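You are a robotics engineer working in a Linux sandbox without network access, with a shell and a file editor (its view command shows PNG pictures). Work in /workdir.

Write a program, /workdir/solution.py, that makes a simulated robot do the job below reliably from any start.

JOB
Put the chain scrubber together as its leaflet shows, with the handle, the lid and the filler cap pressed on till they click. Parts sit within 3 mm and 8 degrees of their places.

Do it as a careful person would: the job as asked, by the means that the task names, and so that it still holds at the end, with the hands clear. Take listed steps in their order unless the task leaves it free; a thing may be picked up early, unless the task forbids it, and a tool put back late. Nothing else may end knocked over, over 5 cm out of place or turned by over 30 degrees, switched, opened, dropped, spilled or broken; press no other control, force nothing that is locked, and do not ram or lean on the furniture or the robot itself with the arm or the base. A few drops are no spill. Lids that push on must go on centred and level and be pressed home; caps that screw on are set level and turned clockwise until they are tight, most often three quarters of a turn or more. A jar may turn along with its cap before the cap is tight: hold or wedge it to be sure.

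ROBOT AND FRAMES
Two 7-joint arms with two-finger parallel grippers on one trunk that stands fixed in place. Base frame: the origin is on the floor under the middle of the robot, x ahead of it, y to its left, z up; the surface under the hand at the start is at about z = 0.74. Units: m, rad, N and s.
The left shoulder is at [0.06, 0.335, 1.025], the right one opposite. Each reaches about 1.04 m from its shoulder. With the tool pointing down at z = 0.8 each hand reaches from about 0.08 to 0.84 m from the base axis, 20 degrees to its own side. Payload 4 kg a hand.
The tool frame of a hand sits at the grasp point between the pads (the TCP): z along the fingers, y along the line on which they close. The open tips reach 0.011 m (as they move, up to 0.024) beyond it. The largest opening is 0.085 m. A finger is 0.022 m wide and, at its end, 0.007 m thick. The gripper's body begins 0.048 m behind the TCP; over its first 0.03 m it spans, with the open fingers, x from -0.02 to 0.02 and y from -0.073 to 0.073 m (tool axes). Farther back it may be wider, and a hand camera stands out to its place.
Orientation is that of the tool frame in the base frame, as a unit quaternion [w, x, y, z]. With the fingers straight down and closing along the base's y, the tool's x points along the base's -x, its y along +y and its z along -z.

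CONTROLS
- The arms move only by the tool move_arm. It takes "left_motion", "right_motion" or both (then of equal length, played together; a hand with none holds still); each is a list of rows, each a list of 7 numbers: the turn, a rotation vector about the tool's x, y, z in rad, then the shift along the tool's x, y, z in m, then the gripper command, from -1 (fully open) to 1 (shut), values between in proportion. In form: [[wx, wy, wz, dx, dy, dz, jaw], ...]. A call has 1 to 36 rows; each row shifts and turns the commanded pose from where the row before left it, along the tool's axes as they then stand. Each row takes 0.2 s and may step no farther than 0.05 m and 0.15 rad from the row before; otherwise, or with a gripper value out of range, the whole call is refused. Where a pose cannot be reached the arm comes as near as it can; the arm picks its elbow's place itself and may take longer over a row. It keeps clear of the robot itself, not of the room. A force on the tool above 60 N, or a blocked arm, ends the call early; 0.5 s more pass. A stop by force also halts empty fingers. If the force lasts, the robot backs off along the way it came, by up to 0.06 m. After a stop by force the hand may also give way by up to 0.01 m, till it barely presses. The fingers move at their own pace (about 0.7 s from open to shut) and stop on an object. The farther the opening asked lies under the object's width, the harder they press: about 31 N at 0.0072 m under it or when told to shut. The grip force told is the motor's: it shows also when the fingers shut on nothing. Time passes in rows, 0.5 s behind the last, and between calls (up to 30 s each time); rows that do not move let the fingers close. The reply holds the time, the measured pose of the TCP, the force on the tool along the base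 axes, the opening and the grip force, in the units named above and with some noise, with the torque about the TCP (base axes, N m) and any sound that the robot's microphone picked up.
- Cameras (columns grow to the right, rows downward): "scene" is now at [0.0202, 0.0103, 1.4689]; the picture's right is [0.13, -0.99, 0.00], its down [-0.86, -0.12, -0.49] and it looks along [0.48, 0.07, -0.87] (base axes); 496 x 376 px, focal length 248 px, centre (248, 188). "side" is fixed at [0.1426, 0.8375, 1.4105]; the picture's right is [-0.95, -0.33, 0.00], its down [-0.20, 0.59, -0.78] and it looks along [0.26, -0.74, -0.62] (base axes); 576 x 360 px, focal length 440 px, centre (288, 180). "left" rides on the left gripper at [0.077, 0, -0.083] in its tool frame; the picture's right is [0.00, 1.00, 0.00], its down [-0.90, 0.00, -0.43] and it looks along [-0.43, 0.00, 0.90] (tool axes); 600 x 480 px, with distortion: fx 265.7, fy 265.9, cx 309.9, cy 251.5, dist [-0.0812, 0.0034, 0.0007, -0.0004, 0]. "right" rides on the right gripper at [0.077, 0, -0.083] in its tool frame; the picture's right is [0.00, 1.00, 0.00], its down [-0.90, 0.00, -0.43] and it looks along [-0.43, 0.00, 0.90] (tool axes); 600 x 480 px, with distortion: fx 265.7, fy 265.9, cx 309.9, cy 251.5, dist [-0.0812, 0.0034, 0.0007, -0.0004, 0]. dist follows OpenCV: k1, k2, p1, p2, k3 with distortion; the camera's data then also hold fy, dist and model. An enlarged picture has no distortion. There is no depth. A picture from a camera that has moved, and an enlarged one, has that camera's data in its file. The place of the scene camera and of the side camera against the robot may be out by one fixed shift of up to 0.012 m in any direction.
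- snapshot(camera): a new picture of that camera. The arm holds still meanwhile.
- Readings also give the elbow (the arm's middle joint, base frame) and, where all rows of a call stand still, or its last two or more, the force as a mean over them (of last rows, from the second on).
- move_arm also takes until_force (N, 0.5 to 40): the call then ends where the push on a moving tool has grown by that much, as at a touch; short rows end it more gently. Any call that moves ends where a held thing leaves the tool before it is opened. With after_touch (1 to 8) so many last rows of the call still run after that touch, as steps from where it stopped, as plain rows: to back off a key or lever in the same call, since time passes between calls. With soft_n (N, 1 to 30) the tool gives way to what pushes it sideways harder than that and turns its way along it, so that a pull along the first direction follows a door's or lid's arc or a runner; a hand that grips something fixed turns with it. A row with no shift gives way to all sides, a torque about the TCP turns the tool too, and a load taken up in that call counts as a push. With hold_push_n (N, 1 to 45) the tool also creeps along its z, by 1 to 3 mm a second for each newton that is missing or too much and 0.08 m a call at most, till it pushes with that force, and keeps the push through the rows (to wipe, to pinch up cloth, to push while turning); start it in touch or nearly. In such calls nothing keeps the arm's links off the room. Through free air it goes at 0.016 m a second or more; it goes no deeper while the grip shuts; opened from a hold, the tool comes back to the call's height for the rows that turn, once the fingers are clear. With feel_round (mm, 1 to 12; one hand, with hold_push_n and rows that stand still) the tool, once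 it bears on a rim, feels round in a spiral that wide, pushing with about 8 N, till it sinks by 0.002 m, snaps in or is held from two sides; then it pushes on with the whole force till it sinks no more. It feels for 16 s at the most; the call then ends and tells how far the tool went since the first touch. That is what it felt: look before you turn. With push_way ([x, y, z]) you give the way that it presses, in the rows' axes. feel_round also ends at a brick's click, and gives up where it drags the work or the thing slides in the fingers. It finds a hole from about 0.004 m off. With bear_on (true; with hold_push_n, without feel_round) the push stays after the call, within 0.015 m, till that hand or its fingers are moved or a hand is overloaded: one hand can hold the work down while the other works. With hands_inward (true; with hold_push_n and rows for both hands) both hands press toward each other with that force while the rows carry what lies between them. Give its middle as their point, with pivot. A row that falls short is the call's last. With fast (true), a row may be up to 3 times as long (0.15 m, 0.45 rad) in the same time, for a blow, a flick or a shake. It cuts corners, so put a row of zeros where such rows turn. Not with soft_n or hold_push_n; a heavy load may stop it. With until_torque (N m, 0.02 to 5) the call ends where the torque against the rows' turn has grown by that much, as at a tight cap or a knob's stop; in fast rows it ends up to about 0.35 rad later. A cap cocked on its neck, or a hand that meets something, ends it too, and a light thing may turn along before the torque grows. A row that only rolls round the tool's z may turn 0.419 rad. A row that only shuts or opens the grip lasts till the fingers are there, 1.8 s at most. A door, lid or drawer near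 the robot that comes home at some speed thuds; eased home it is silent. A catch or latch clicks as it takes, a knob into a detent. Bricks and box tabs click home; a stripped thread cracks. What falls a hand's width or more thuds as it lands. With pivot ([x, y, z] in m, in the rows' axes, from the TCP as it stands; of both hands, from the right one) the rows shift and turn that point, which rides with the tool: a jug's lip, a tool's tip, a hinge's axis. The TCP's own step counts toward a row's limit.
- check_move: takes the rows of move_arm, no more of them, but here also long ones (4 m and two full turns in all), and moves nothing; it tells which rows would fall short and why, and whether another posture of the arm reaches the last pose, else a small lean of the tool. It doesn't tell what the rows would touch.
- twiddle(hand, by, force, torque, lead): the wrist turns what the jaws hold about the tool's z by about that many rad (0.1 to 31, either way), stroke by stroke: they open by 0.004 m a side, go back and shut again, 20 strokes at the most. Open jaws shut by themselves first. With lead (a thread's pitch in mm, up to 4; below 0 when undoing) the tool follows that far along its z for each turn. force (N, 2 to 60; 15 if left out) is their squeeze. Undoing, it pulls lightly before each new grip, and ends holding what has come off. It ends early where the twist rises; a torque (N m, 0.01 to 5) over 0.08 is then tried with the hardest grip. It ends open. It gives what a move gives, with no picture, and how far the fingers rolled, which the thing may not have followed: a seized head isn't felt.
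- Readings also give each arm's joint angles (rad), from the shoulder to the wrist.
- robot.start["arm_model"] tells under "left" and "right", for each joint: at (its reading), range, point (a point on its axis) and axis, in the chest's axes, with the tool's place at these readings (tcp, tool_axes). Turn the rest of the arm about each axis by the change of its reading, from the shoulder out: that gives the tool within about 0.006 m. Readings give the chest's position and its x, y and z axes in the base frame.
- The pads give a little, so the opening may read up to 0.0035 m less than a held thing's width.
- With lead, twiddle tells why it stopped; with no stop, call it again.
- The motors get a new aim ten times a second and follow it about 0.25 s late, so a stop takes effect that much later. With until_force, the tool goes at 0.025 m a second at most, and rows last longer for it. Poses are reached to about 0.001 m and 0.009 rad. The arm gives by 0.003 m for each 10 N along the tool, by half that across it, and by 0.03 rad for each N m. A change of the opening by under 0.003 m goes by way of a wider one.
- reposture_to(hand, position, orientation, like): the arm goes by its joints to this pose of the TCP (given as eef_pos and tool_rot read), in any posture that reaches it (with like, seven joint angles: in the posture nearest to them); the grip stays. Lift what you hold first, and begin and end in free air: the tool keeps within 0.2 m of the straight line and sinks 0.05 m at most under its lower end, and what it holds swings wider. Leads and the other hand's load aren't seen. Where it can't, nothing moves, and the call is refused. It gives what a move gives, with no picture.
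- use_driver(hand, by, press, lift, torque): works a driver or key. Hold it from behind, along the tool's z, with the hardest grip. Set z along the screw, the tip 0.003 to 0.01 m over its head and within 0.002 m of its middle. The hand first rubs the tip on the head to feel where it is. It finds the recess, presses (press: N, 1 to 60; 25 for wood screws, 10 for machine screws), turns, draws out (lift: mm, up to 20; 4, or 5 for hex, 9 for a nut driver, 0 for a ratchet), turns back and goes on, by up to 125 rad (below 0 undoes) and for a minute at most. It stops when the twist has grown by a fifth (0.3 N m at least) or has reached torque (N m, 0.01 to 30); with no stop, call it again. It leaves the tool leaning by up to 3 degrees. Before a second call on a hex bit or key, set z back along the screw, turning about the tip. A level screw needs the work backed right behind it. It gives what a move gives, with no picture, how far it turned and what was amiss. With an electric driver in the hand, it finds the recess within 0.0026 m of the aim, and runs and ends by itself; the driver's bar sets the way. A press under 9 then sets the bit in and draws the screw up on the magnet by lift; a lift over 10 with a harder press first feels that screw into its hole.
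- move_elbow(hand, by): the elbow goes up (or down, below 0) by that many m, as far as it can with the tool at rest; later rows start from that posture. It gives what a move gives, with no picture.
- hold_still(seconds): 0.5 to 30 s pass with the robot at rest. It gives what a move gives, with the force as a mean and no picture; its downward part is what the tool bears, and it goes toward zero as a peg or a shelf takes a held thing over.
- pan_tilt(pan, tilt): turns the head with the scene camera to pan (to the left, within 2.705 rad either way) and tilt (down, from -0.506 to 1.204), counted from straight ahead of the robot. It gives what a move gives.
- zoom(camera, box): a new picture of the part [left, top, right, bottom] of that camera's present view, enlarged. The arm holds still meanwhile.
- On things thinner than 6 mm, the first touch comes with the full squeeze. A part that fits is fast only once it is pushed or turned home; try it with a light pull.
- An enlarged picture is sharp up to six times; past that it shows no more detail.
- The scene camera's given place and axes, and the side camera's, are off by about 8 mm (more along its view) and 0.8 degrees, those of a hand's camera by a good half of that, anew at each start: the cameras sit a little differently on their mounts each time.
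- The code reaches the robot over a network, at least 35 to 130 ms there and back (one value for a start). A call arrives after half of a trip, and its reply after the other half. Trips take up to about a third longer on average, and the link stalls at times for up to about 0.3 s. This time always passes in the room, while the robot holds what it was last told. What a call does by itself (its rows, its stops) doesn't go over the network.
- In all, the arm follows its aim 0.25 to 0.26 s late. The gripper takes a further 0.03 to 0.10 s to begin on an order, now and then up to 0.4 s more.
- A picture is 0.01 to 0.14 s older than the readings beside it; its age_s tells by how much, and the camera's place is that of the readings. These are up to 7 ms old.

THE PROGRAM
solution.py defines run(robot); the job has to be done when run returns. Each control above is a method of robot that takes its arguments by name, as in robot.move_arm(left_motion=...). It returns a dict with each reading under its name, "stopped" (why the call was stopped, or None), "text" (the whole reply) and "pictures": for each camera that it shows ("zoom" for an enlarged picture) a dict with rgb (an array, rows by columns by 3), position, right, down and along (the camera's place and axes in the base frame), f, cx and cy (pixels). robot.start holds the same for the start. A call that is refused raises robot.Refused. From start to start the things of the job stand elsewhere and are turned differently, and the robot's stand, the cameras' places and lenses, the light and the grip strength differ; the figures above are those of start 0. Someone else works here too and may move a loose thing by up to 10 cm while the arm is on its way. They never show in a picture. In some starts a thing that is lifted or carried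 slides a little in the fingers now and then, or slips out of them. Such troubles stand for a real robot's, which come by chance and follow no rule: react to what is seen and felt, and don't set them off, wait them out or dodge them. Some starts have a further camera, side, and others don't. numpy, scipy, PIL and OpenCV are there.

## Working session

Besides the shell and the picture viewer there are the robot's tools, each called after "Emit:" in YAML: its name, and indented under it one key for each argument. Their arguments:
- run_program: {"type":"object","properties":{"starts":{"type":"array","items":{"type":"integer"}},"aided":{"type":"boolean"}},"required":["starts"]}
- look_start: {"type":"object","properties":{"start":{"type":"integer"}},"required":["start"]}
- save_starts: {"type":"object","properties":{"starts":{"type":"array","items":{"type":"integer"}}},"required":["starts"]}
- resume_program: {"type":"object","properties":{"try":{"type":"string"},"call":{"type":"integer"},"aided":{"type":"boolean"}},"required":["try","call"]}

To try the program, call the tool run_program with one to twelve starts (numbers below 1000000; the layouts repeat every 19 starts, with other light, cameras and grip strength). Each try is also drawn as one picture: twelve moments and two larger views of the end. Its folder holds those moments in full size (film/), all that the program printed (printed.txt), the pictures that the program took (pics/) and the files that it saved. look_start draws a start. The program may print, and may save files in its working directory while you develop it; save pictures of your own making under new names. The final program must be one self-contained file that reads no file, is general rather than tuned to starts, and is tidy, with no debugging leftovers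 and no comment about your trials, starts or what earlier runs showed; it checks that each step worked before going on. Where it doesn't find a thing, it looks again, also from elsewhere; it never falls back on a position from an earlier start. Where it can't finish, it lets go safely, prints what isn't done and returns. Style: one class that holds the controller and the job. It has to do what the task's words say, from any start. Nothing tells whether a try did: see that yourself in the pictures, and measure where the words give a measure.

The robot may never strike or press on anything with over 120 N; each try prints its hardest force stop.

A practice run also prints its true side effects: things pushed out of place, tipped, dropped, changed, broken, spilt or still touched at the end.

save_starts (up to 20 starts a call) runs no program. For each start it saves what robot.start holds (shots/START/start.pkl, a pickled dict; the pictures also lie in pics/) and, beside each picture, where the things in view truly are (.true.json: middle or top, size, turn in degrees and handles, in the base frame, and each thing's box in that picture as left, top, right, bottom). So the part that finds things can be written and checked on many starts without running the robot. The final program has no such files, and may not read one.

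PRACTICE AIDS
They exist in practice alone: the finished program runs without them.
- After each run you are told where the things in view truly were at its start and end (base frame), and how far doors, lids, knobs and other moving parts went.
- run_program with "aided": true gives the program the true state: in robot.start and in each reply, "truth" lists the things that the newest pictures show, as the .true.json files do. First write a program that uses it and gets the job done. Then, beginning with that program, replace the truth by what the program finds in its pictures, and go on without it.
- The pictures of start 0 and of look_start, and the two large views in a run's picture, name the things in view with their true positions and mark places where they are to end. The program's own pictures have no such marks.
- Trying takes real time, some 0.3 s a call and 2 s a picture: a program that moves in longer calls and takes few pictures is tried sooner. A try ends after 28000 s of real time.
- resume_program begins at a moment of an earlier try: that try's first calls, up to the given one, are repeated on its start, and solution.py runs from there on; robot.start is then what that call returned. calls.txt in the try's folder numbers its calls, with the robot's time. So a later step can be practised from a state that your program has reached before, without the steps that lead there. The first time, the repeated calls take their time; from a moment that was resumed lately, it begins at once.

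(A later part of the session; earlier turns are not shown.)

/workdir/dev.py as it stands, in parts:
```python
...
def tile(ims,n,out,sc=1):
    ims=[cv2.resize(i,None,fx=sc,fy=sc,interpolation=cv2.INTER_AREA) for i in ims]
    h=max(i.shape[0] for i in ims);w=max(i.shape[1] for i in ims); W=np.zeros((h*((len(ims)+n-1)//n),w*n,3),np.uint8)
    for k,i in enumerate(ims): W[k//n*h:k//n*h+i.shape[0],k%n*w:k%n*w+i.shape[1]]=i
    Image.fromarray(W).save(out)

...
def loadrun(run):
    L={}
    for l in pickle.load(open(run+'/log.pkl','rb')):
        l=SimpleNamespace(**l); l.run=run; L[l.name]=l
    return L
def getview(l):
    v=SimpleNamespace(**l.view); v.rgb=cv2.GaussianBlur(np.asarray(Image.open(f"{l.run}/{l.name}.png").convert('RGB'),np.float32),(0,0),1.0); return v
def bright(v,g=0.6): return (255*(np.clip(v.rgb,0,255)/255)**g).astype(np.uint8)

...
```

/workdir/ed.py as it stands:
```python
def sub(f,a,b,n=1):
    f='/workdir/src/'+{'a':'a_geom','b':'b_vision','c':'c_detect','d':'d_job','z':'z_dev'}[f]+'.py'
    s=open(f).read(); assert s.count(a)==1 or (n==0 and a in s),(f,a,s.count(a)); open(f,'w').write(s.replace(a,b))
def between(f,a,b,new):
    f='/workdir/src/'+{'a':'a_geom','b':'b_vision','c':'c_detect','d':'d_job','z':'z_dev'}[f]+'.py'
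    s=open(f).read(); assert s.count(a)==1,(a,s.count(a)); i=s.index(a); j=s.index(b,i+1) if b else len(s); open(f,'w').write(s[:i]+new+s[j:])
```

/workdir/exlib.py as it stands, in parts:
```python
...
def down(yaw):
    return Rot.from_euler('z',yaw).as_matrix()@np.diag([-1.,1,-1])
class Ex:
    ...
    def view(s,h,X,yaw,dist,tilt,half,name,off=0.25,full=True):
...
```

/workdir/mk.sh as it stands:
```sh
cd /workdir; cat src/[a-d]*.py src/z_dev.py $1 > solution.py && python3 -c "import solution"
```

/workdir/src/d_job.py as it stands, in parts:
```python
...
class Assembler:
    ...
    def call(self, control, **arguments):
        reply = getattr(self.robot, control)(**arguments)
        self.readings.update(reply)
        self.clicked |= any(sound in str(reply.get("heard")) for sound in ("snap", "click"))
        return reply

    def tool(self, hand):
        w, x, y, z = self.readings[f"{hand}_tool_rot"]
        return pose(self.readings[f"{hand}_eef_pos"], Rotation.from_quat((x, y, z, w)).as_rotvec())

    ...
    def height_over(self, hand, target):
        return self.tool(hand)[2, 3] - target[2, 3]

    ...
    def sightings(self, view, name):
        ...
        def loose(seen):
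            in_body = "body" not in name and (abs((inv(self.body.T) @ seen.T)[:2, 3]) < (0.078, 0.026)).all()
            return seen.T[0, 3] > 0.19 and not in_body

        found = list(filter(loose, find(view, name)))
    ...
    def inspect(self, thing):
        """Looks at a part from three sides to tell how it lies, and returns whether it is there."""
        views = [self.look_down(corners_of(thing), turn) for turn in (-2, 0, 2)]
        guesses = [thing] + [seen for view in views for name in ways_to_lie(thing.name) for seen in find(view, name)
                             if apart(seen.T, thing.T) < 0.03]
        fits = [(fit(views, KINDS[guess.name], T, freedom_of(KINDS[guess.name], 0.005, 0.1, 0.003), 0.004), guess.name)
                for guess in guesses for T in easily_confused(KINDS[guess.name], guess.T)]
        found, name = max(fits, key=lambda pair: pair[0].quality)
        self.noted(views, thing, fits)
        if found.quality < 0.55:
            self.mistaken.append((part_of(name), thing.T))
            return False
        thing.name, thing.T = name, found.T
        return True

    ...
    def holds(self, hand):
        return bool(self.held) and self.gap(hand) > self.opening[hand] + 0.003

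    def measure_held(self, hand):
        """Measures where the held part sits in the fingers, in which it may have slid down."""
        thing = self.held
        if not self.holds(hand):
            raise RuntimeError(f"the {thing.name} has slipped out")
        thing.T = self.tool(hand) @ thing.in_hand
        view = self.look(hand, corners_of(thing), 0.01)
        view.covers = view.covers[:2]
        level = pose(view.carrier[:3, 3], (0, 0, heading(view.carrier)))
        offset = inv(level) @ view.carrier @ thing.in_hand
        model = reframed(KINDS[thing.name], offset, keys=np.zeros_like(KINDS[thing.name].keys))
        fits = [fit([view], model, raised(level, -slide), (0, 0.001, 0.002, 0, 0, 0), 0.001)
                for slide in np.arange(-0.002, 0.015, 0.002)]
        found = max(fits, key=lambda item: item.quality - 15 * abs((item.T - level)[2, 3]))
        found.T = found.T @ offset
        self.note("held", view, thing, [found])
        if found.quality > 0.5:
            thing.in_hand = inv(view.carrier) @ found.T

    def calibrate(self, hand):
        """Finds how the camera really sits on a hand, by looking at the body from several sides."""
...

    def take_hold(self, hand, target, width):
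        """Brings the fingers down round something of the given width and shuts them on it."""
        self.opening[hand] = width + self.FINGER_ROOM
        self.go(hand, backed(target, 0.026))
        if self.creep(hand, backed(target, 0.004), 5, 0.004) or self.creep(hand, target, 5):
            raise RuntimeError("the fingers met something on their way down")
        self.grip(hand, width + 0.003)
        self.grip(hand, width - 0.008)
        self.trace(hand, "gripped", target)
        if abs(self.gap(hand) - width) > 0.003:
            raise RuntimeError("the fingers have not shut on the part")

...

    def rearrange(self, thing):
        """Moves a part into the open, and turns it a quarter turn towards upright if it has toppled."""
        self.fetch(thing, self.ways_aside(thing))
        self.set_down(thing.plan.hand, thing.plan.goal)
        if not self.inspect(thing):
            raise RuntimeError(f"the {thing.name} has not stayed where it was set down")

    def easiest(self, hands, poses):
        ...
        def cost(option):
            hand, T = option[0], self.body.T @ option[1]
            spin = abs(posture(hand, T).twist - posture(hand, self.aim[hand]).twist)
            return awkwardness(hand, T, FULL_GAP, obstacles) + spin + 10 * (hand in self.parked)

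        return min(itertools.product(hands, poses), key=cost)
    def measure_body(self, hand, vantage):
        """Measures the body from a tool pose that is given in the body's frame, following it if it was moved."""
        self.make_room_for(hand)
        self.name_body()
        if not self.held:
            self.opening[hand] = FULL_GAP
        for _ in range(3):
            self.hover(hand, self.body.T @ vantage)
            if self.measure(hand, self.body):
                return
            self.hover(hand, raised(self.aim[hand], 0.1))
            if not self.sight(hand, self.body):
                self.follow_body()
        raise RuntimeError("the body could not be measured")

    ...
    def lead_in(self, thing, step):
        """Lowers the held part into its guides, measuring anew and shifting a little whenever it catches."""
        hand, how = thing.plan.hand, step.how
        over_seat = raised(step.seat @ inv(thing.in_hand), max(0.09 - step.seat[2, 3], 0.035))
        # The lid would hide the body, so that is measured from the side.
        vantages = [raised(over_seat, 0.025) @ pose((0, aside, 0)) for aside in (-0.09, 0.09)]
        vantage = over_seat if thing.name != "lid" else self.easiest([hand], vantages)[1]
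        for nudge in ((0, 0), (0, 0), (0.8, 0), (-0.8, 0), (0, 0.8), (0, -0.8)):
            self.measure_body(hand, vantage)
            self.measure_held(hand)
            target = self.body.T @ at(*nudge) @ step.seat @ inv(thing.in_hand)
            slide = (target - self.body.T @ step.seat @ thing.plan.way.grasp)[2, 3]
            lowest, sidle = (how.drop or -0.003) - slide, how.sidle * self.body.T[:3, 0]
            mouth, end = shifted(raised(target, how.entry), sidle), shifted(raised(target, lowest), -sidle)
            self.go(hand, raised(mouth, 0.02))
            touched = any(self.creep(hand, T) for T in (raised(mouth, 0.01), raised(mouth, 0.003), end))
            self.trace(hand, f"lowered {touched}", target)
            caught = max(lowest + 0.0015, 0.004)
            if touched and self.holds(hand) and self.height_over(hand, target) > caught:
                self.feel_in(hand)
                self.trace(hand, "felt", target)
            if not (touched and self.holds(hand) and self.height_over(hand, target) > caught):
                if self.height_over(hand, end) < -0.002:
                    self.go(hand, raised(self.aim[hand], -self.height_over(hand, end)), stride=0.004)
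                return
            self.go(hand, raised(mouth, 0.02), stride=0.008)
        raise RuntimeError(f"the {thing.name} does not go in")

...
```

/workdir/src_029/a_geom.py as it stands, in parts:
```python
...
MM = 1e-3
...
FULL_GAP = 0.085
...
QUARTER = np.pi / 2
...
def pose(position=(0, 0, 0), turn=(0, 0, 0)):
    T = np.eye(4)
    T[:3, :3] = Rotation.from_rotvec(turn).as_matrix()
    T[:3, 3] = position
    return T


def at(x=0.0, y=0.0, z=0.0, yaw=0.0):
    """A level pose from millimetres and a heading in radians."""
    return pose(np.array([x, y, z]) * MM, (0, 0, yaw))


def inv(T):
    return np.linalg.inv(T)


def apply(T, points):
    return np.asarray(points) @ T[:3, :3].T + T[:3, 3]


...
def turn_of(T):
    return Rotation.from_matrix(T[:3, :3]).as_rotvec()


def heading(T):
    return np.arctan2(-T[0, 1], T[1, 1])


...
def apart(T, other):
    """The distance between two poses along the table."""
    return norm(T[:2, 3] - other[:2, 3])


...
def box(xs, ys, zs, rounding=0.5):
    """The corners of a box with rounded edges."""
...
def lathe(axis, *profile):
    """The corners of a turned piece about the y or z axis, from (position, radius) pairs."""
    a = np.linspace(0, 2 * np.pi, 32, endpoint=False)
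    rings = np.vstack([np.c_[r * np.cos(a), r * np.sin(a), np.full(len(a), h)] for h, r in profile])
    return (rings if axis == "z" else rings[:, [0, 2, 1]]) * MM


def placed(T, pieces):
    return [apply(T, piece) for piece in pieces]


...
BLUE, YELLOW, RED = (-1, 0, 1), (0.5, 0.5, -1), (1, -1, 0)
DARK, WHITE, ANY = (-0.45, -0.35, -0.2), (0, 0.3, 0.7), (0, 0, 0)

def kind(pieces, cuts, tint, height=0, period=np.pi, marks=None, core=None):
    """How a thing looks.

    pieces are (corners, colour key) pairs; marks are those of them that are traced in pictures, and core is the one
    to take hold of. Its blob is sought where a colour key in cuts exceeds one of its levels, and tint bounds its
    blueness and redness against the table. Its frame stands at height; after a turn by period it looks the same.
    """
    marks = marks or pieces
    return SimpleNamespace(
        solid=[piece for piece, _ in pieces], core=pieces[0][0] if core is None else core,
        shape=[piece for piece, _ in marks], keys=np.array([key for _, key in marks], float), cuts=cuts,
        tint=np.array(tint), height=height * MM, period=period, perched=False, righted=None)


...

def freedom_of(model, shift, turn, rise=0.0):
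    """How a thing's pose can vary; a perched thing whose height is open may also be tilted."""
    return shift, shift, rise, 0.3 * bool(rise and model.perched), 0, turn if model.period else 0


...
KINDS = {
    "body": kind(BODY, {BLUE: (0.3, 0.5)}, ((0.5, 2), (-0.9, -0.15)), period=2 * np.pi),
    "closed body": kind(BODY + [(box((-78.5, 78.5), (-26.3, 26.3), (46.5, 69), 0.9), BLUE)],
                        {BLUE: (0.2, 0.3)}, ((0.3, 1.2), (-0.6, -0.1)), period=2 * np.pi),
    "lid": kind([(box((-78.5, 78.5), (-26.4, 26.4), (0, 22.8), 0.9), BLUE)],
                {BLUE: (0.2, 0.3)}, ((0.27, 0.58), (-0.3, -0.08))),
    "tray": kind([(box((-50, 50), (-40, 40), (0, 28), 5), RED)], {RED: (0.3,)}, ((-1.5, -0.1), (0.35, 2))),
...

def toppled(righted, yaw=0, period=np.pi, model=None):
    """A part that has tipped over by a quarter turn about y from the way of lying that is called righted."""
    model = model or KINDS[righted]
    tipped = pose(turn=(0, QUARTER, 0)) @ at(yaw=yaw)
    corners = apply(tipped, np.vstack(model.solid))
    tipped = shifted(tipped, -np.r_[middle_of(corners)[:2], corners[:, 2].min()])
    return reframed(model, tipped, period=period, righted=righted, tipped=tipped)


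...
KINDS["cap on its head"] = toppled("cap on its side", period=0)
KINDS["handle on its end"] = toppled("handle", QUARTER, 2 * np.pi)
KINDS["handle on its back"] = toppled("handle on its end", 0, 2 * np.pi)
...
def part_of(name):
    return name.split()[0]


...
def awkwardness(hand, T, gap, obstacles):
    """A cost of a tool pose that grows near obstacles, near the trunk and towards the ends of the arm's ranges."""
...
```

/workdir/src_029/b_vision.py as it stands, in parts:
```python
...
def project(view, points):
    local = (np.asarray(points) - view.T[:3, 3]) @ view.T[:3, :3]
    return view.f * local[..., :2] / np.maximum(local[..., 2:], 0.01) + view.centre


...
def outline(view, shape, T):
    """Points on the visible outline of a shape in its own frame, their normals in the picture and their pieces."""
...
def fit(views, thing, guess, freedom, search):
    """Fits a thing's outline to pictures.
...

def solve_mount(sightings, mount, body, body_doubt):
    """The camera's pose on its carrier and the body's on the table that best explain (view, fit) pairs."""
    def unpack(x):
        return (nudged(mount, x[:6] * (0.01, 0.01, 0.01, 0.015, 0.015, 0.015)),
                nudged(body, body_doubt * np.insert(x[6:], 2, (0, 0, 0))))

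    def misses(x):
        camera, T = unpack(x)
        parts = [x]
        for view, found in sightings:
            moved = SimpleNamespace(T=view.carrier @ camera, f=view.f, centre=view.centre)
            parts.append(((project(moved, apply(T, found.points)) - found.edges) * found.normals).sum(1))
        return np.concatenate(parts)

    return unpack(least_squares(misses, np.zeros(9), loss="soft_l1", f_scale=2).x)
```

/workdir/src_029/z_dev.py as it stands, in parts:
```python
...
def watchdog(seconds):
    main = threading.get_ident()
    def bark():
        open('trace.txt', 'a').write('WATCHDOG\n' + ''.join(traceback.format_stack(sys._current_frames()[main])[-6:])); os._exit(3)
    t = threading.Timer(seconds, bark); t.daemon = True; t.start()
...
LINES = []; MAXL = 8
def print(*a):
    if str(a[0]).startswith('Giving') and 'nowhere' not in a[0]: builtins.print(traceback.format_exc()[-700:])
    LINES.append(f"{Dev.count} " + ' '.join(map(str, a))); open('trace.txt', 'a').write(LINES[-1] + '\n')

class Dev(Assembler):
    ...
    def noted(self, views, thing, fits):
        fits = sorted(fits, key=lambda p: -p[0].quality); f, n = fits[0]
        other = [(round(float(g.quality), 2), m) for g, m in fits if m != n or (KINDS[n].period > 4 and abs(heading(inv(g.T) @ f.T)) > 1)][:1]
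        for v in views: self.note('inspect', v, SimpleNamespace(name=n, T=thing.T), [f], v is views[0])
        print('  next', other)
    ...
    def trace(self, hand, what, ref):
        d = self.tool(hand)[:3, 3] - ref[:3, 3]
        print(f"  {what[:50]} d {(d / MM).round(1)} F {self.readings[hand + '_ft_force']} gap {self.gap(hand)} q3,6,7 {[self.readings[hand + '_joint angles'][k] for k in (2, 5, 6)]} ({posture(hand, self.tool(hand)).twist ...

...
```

```bash
cd /workdir; cat > t17.py <<'EOF'
exec(open('/workdir/dev.py').read())
hole=SimpleNamespace(shape=[lathe("z",(21,6),(22.8,6))],keys=np.zeros((1,3)))
hole2=SimpleNamespace(shape=[lathe("z",(21.9,5.7),(22,5.7))],keys=np.array([(1.,0,-1)]))
hole3=SimpleNamespace(shape=hole2.shape,keys=np.zeros((1,3)))
bars=SimpleNamespace(shape=[box((-70,70),(23.6,26.4),(0,6)),box((-70,70),(-26.4,-23.6),(0,6))],keys=np.array([DARK,DARK]))
flip=at(0,0,22.8)@pose(turn=(0,np.pi,0)); ims=[]
for d in sorted(glob.glob('/workdir/runs/02[3-9]_start*')):
    try: L=loadrun(d)
    except Exception: continue
    ls=[l for k,l in L.items() if 'inspect_lid' in k]
    for i in range(0,len(ls),3):
        vs=[getview(l) for l in ls[i:i+3]]; T=ls[i].T
        print(d[-12:],ls[i].name,*[[round(float(fit(vs,m,X,(0.001,)*3+(0,)*3,0.0015).quality),2) for X in (T,T@flip)] for m in (hole,hole2,hole3,bars)])
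        for v in vs:
            c=project(v,apply(T,(0,0,0.011))).astype(int); ims.append(np.pad(bright(v,0.8),((130,130),(130,130),(0,0)))[c[1]:c[1]+260,c[0]:c[0]+260].copy())
tile(ims[:3]+ims[-3:],3,'/workdir/v/a.png',1.4)
EOF
python3 t17.py
```

```text
025_start120 280_inspect_lid [0.76, 0.21] [1.0, 0.03] [1.0, 0.22] [0.39, 0.2]
028_start114 393_inspect_lid [0.71, 0.16] [1.0, 0.0] [1.0, 0.24] [0.2, 0.2]
028_start129 396_inspect_lid [0.82, 0.14] [1.0, 0.0] [0.96, 0.23] [0.25, 0.19]
029_start193 313_inspect_lid [0.17, 0.66] [0.0, 1.0] [0.23, 1.0] [0.27, 0.5]
029_start193 337_inspect_lid [0.16, 0.69] [0.0, 1.0] [0.2, 1.0] [0.25, 0.49]
029_start193 491_inspect_lid [0.25, 0.05] [0.0, 0.0] [0.24, 0.04] [0.2, 0.05]
```

View /workdir/v/a.png

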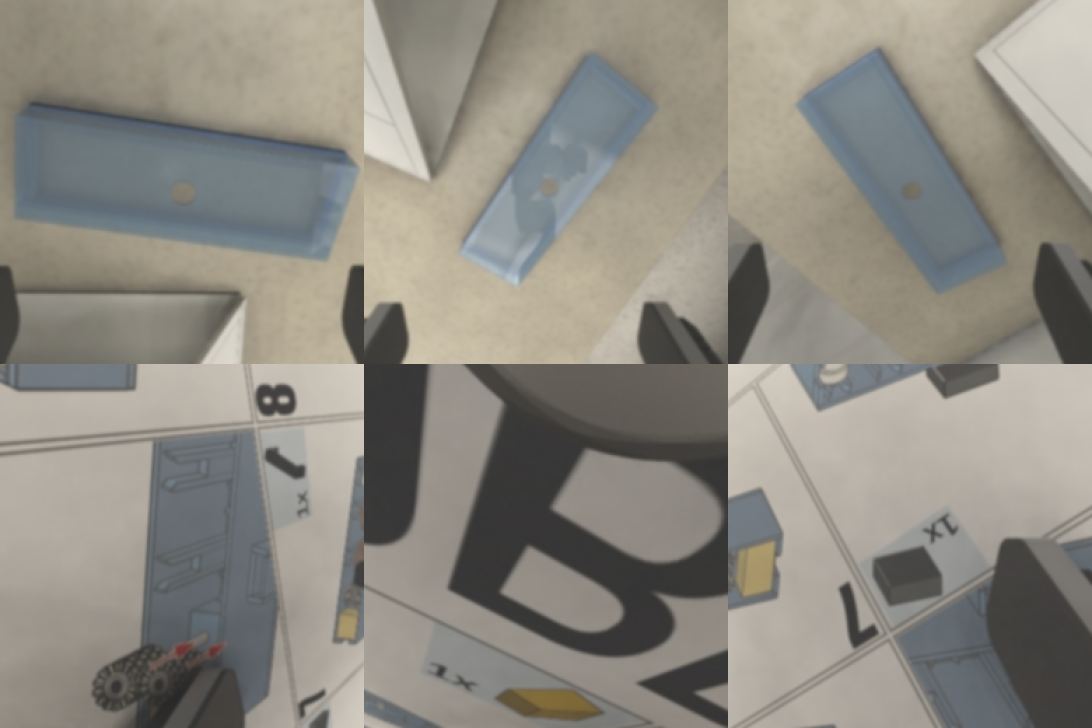

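```bash
cd /workdir; python3 - <<'EOF'
exec(open('ed.py').read())
between('a','def kind(','def freedom_of','''def kind(pieces, cuts, tint, height=0, period=np.pi, marks=None, core=None, holes=()):
    """How a thing looks.

    pieces are (corners, colour key) pairs; marks are those of them that are traced in pictures, and core is the one
    to take hold of; holes tell apart poses with the same outline. Its blob is sought where a colour key in cuts
    exceeds one of its levels, and tint bounds its blueness and redness against the table. Its frame stands at
    height; after a turn by period it looks the same.
    """
    marks = marks or pieces
    return SimpleNamespace(
        solid=[piece for piece, _ in pieces], core=pieces[0][0] if core is None else core, holes=holes,
        shape=[piece for piece, _ in marks], keys=np.array([key for _, key in marks], float), cuts=cuts,
        tint=np.array(tint), height=height * MM, period=period, perched=False, righted=None)


def reframed(model, T, **changes):
    """The same thing in another frame, in which its own frame has the pose T."""
    moved = {name: placed(T, getattr(model, name)) for name in ("solid", "shape", "holes")}
    return SimpleNamespace(**{**vars(model), **moved, "core": apply(T, model.core), **changes})


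''')
sub('a','''                {BLUE: (0.2, 0.3)}, ((0.27, 0.58), (-0.3, -0.08))),''','''                {BLUE: (0.2, 0.3)}, ((0.27, 0.58), (-0.3, -0.08)), holes=[lathe("z", (21.9, 5.7), (22, 5.7))]),''')
sub('a','''def toppled(righted, yaw=0, period=np.pi, model=None):''','''def toppled(righted, yaw=0, period=np.pi, model=None, **changes):''')
sub('a','''righted=righted, tipped=tipped)''','''righted=righted, tipped=tipped, **changes)''')
sub('a','''KINDS["handle on its end"] =''','''KINDS["lid on its end"] = toppled("lid", 0, 2 * np.pi, tint=np.array(((0.27, 0.9), (-0.45, -0.08))))
KINDS["lid on its back"] = toppled("lid on its end")
KINDS["lid on its side"] = toppled("lid on its end", QUARTER, 2 * np.pi)
KINDS["handle on its end"] =''')
sub('b','''def solve_mount(''','''def holes_seen(views, thing, T):
    """The share of the rims of a blue thing's holes that shows where a pose puts them."""
    if not thing.holes:
        return 0
    rims = SimpleNamespace(shape=thing.holes, keys=-np.array([BLUE] * len(thing.holes), float))
    return fit(views, rims, T, (0.001, 0.001, 0.001, 0, 0, 0), 0.0015).quality


def solve_mount(''')
sub('d','''        found, name = max(fits, key=lambda pair: pair[0].quality)
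''','''        found, name = max(fits, key=lambda pair: pair[0].quality + 0.3 * holes_seen(views, KINDS[pair[1]], pair[0].T))
''')
sub('d','''            return seen.T[0, 3] > 0.19 and not in_body
''','''            printed = any(x > 0.01 and abs(y) < 0.2 for x, y in ((inv(T) @ seen.T)[:2, 3] for T in self.boards))
            return seen.T[0, 3] > 0.19 and not in_body and not printed
''')
sub('d','''        """Measures where the held part sits in the fingers, in which it may have slid down."""''','''        """Measures how far the held part has slid in the fingers, and returns whether it still sits straight."""''')
sub('d','''            thing.in_hand = inv(view.carrier) @ found.T
''','''            thing.in_hand = inv(view.carrier) @ found.T
        return found.quality > 0.42
''')
sub('d','''        for nudge in ((0, 0), (0, 0), (0.8, 0), (-0.8, 0), (0, 0.8), (0, -0.8)):
            self.measure_body(hand, vantage)
            self.measure_held(hand)
            target = self.body.T @ at(*nudge) @ step.seat @ inv(thing.in_hand)
''','''        for _ in range(3):
            self.measure_body(hand, vantage)
            if not self.measure_held(hand):
                raise RuntimeError(f"the {thing.name} has turned in the fingers")
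            target = self.body.T @ step.seat @ inv(thing.in_hand)
''')
sub('d','measuring anew and shifting a little whenever it catches','feeling for them and measuring anew whenever it catches')
sub('d','''            if touched and self.holds(hand) and self.height_over(hand, target) > caught:
                self.feel_in''','''            if touched and self.holds(hand) and caught < self.height_over(hand, target) < how.entry + 0.008:
                self.feel_in''')
sub('d','''            return awkwardness(hand, T, FULL_GAP, obstacles) + spin + 10 * (hand in self.parked)
''','''            effort = spin + 10 * apart(T, self.aim[hand]) + 10 * (hand in self.parked)
            return awkwardness(hand, T, FULL_GAP, obstacles) + effort
''')
sub('z','''key=lambda p: -p[0].quality); f, n''','''key=lambda p: -p[0].quality - 0.3 * holes_seen(views, KINDS[p[1]], p[0].T)); f, n''')
sub('z','''    def rearrange(self, thing):''','''    def take_hold(self, hand, target, width):
        try: super().take_hold(hand, target, width)
        except RuntimeError: self.trace(hand, 'no hold', target); raise
    def roomier_place(self, step):
        p = super().roomier_place(step)
        if p is not None: print('rearr body', ((p - self.body.T)[:2, 3] / MM).round(), round(heading(inv(self.body.T) @ p), 2))
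        return p
    def rearrange(self, thing):''')
EOF
cat > x8.py <<'EOF'


class Drop(Dev):
    rng = np.random.default_rng(); due = None; seen = set()
    P = np.array([1, .6, .6, .6, .6, 1, 1, 1, 2, 1]); WHICH = set(rng.choice(10, 3, replace=False, p=P / P.sum()).tolist())
    def follow(self, hand, poses, **o):
        k = sum(t.seat is not None for t in self.things)
        if self.held and k in self.WHICH and k not in self.seen: self.seen.add(k); self.due = int(self.rng.integers(3, 18))
        if not self.held or o: self.due = None
        if self.due is None: return super().follow(hand, poses, **o)
        if self.due >= len(poses): self.due -= len(poses); return super().follow(hand, poses, **o)
        n, self.due = self.due, None; part = (poses + [poses[-1]] * 3)[:n + 2]; rows = []
        for i, (a, b) in enumerate(zip([self.aim[hand], *part], part)):
            s = inv(a) @ b; rows.append([*turn_of(s).tolist(), *s[:3, 3].tolist(), 1 - 2 * (self.opening[hand] + 0.011 * (i >= n - 1)) / FULL_GAP])
        self.call('move_arm', **{hand + '_motion': rows}); self.call('hold_still', seconds=0.6); self.aim[hand] = part[-1]; super().follow(hand, [part[-1]])
        name = part_of(self.held.name); tr = self.call('snapshot', camera='scene')['truth']
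        print('DROP', name, (self.tool(hand)[:3, 3]).round(2)); return 'dropped'
def run(robot):
    watchdog(2700); d = Drop(robot)
    try: d.run()
    except Exception: builtins.print(traceback.format_exc()[-900:])
    pickle.dump(d.log, open('log.pkl', 'wb'))
    builtins.print('; '.join([l[:60].split(' [')[0] for l in LINES if any(w in l for w in ('Trouble', 'Giving', 'ot done', 'DROP', 'assembled')) and 'dropped' not in l][:14]))
EOF
sh mk.sh x8.py
```

```text
(no output)
```

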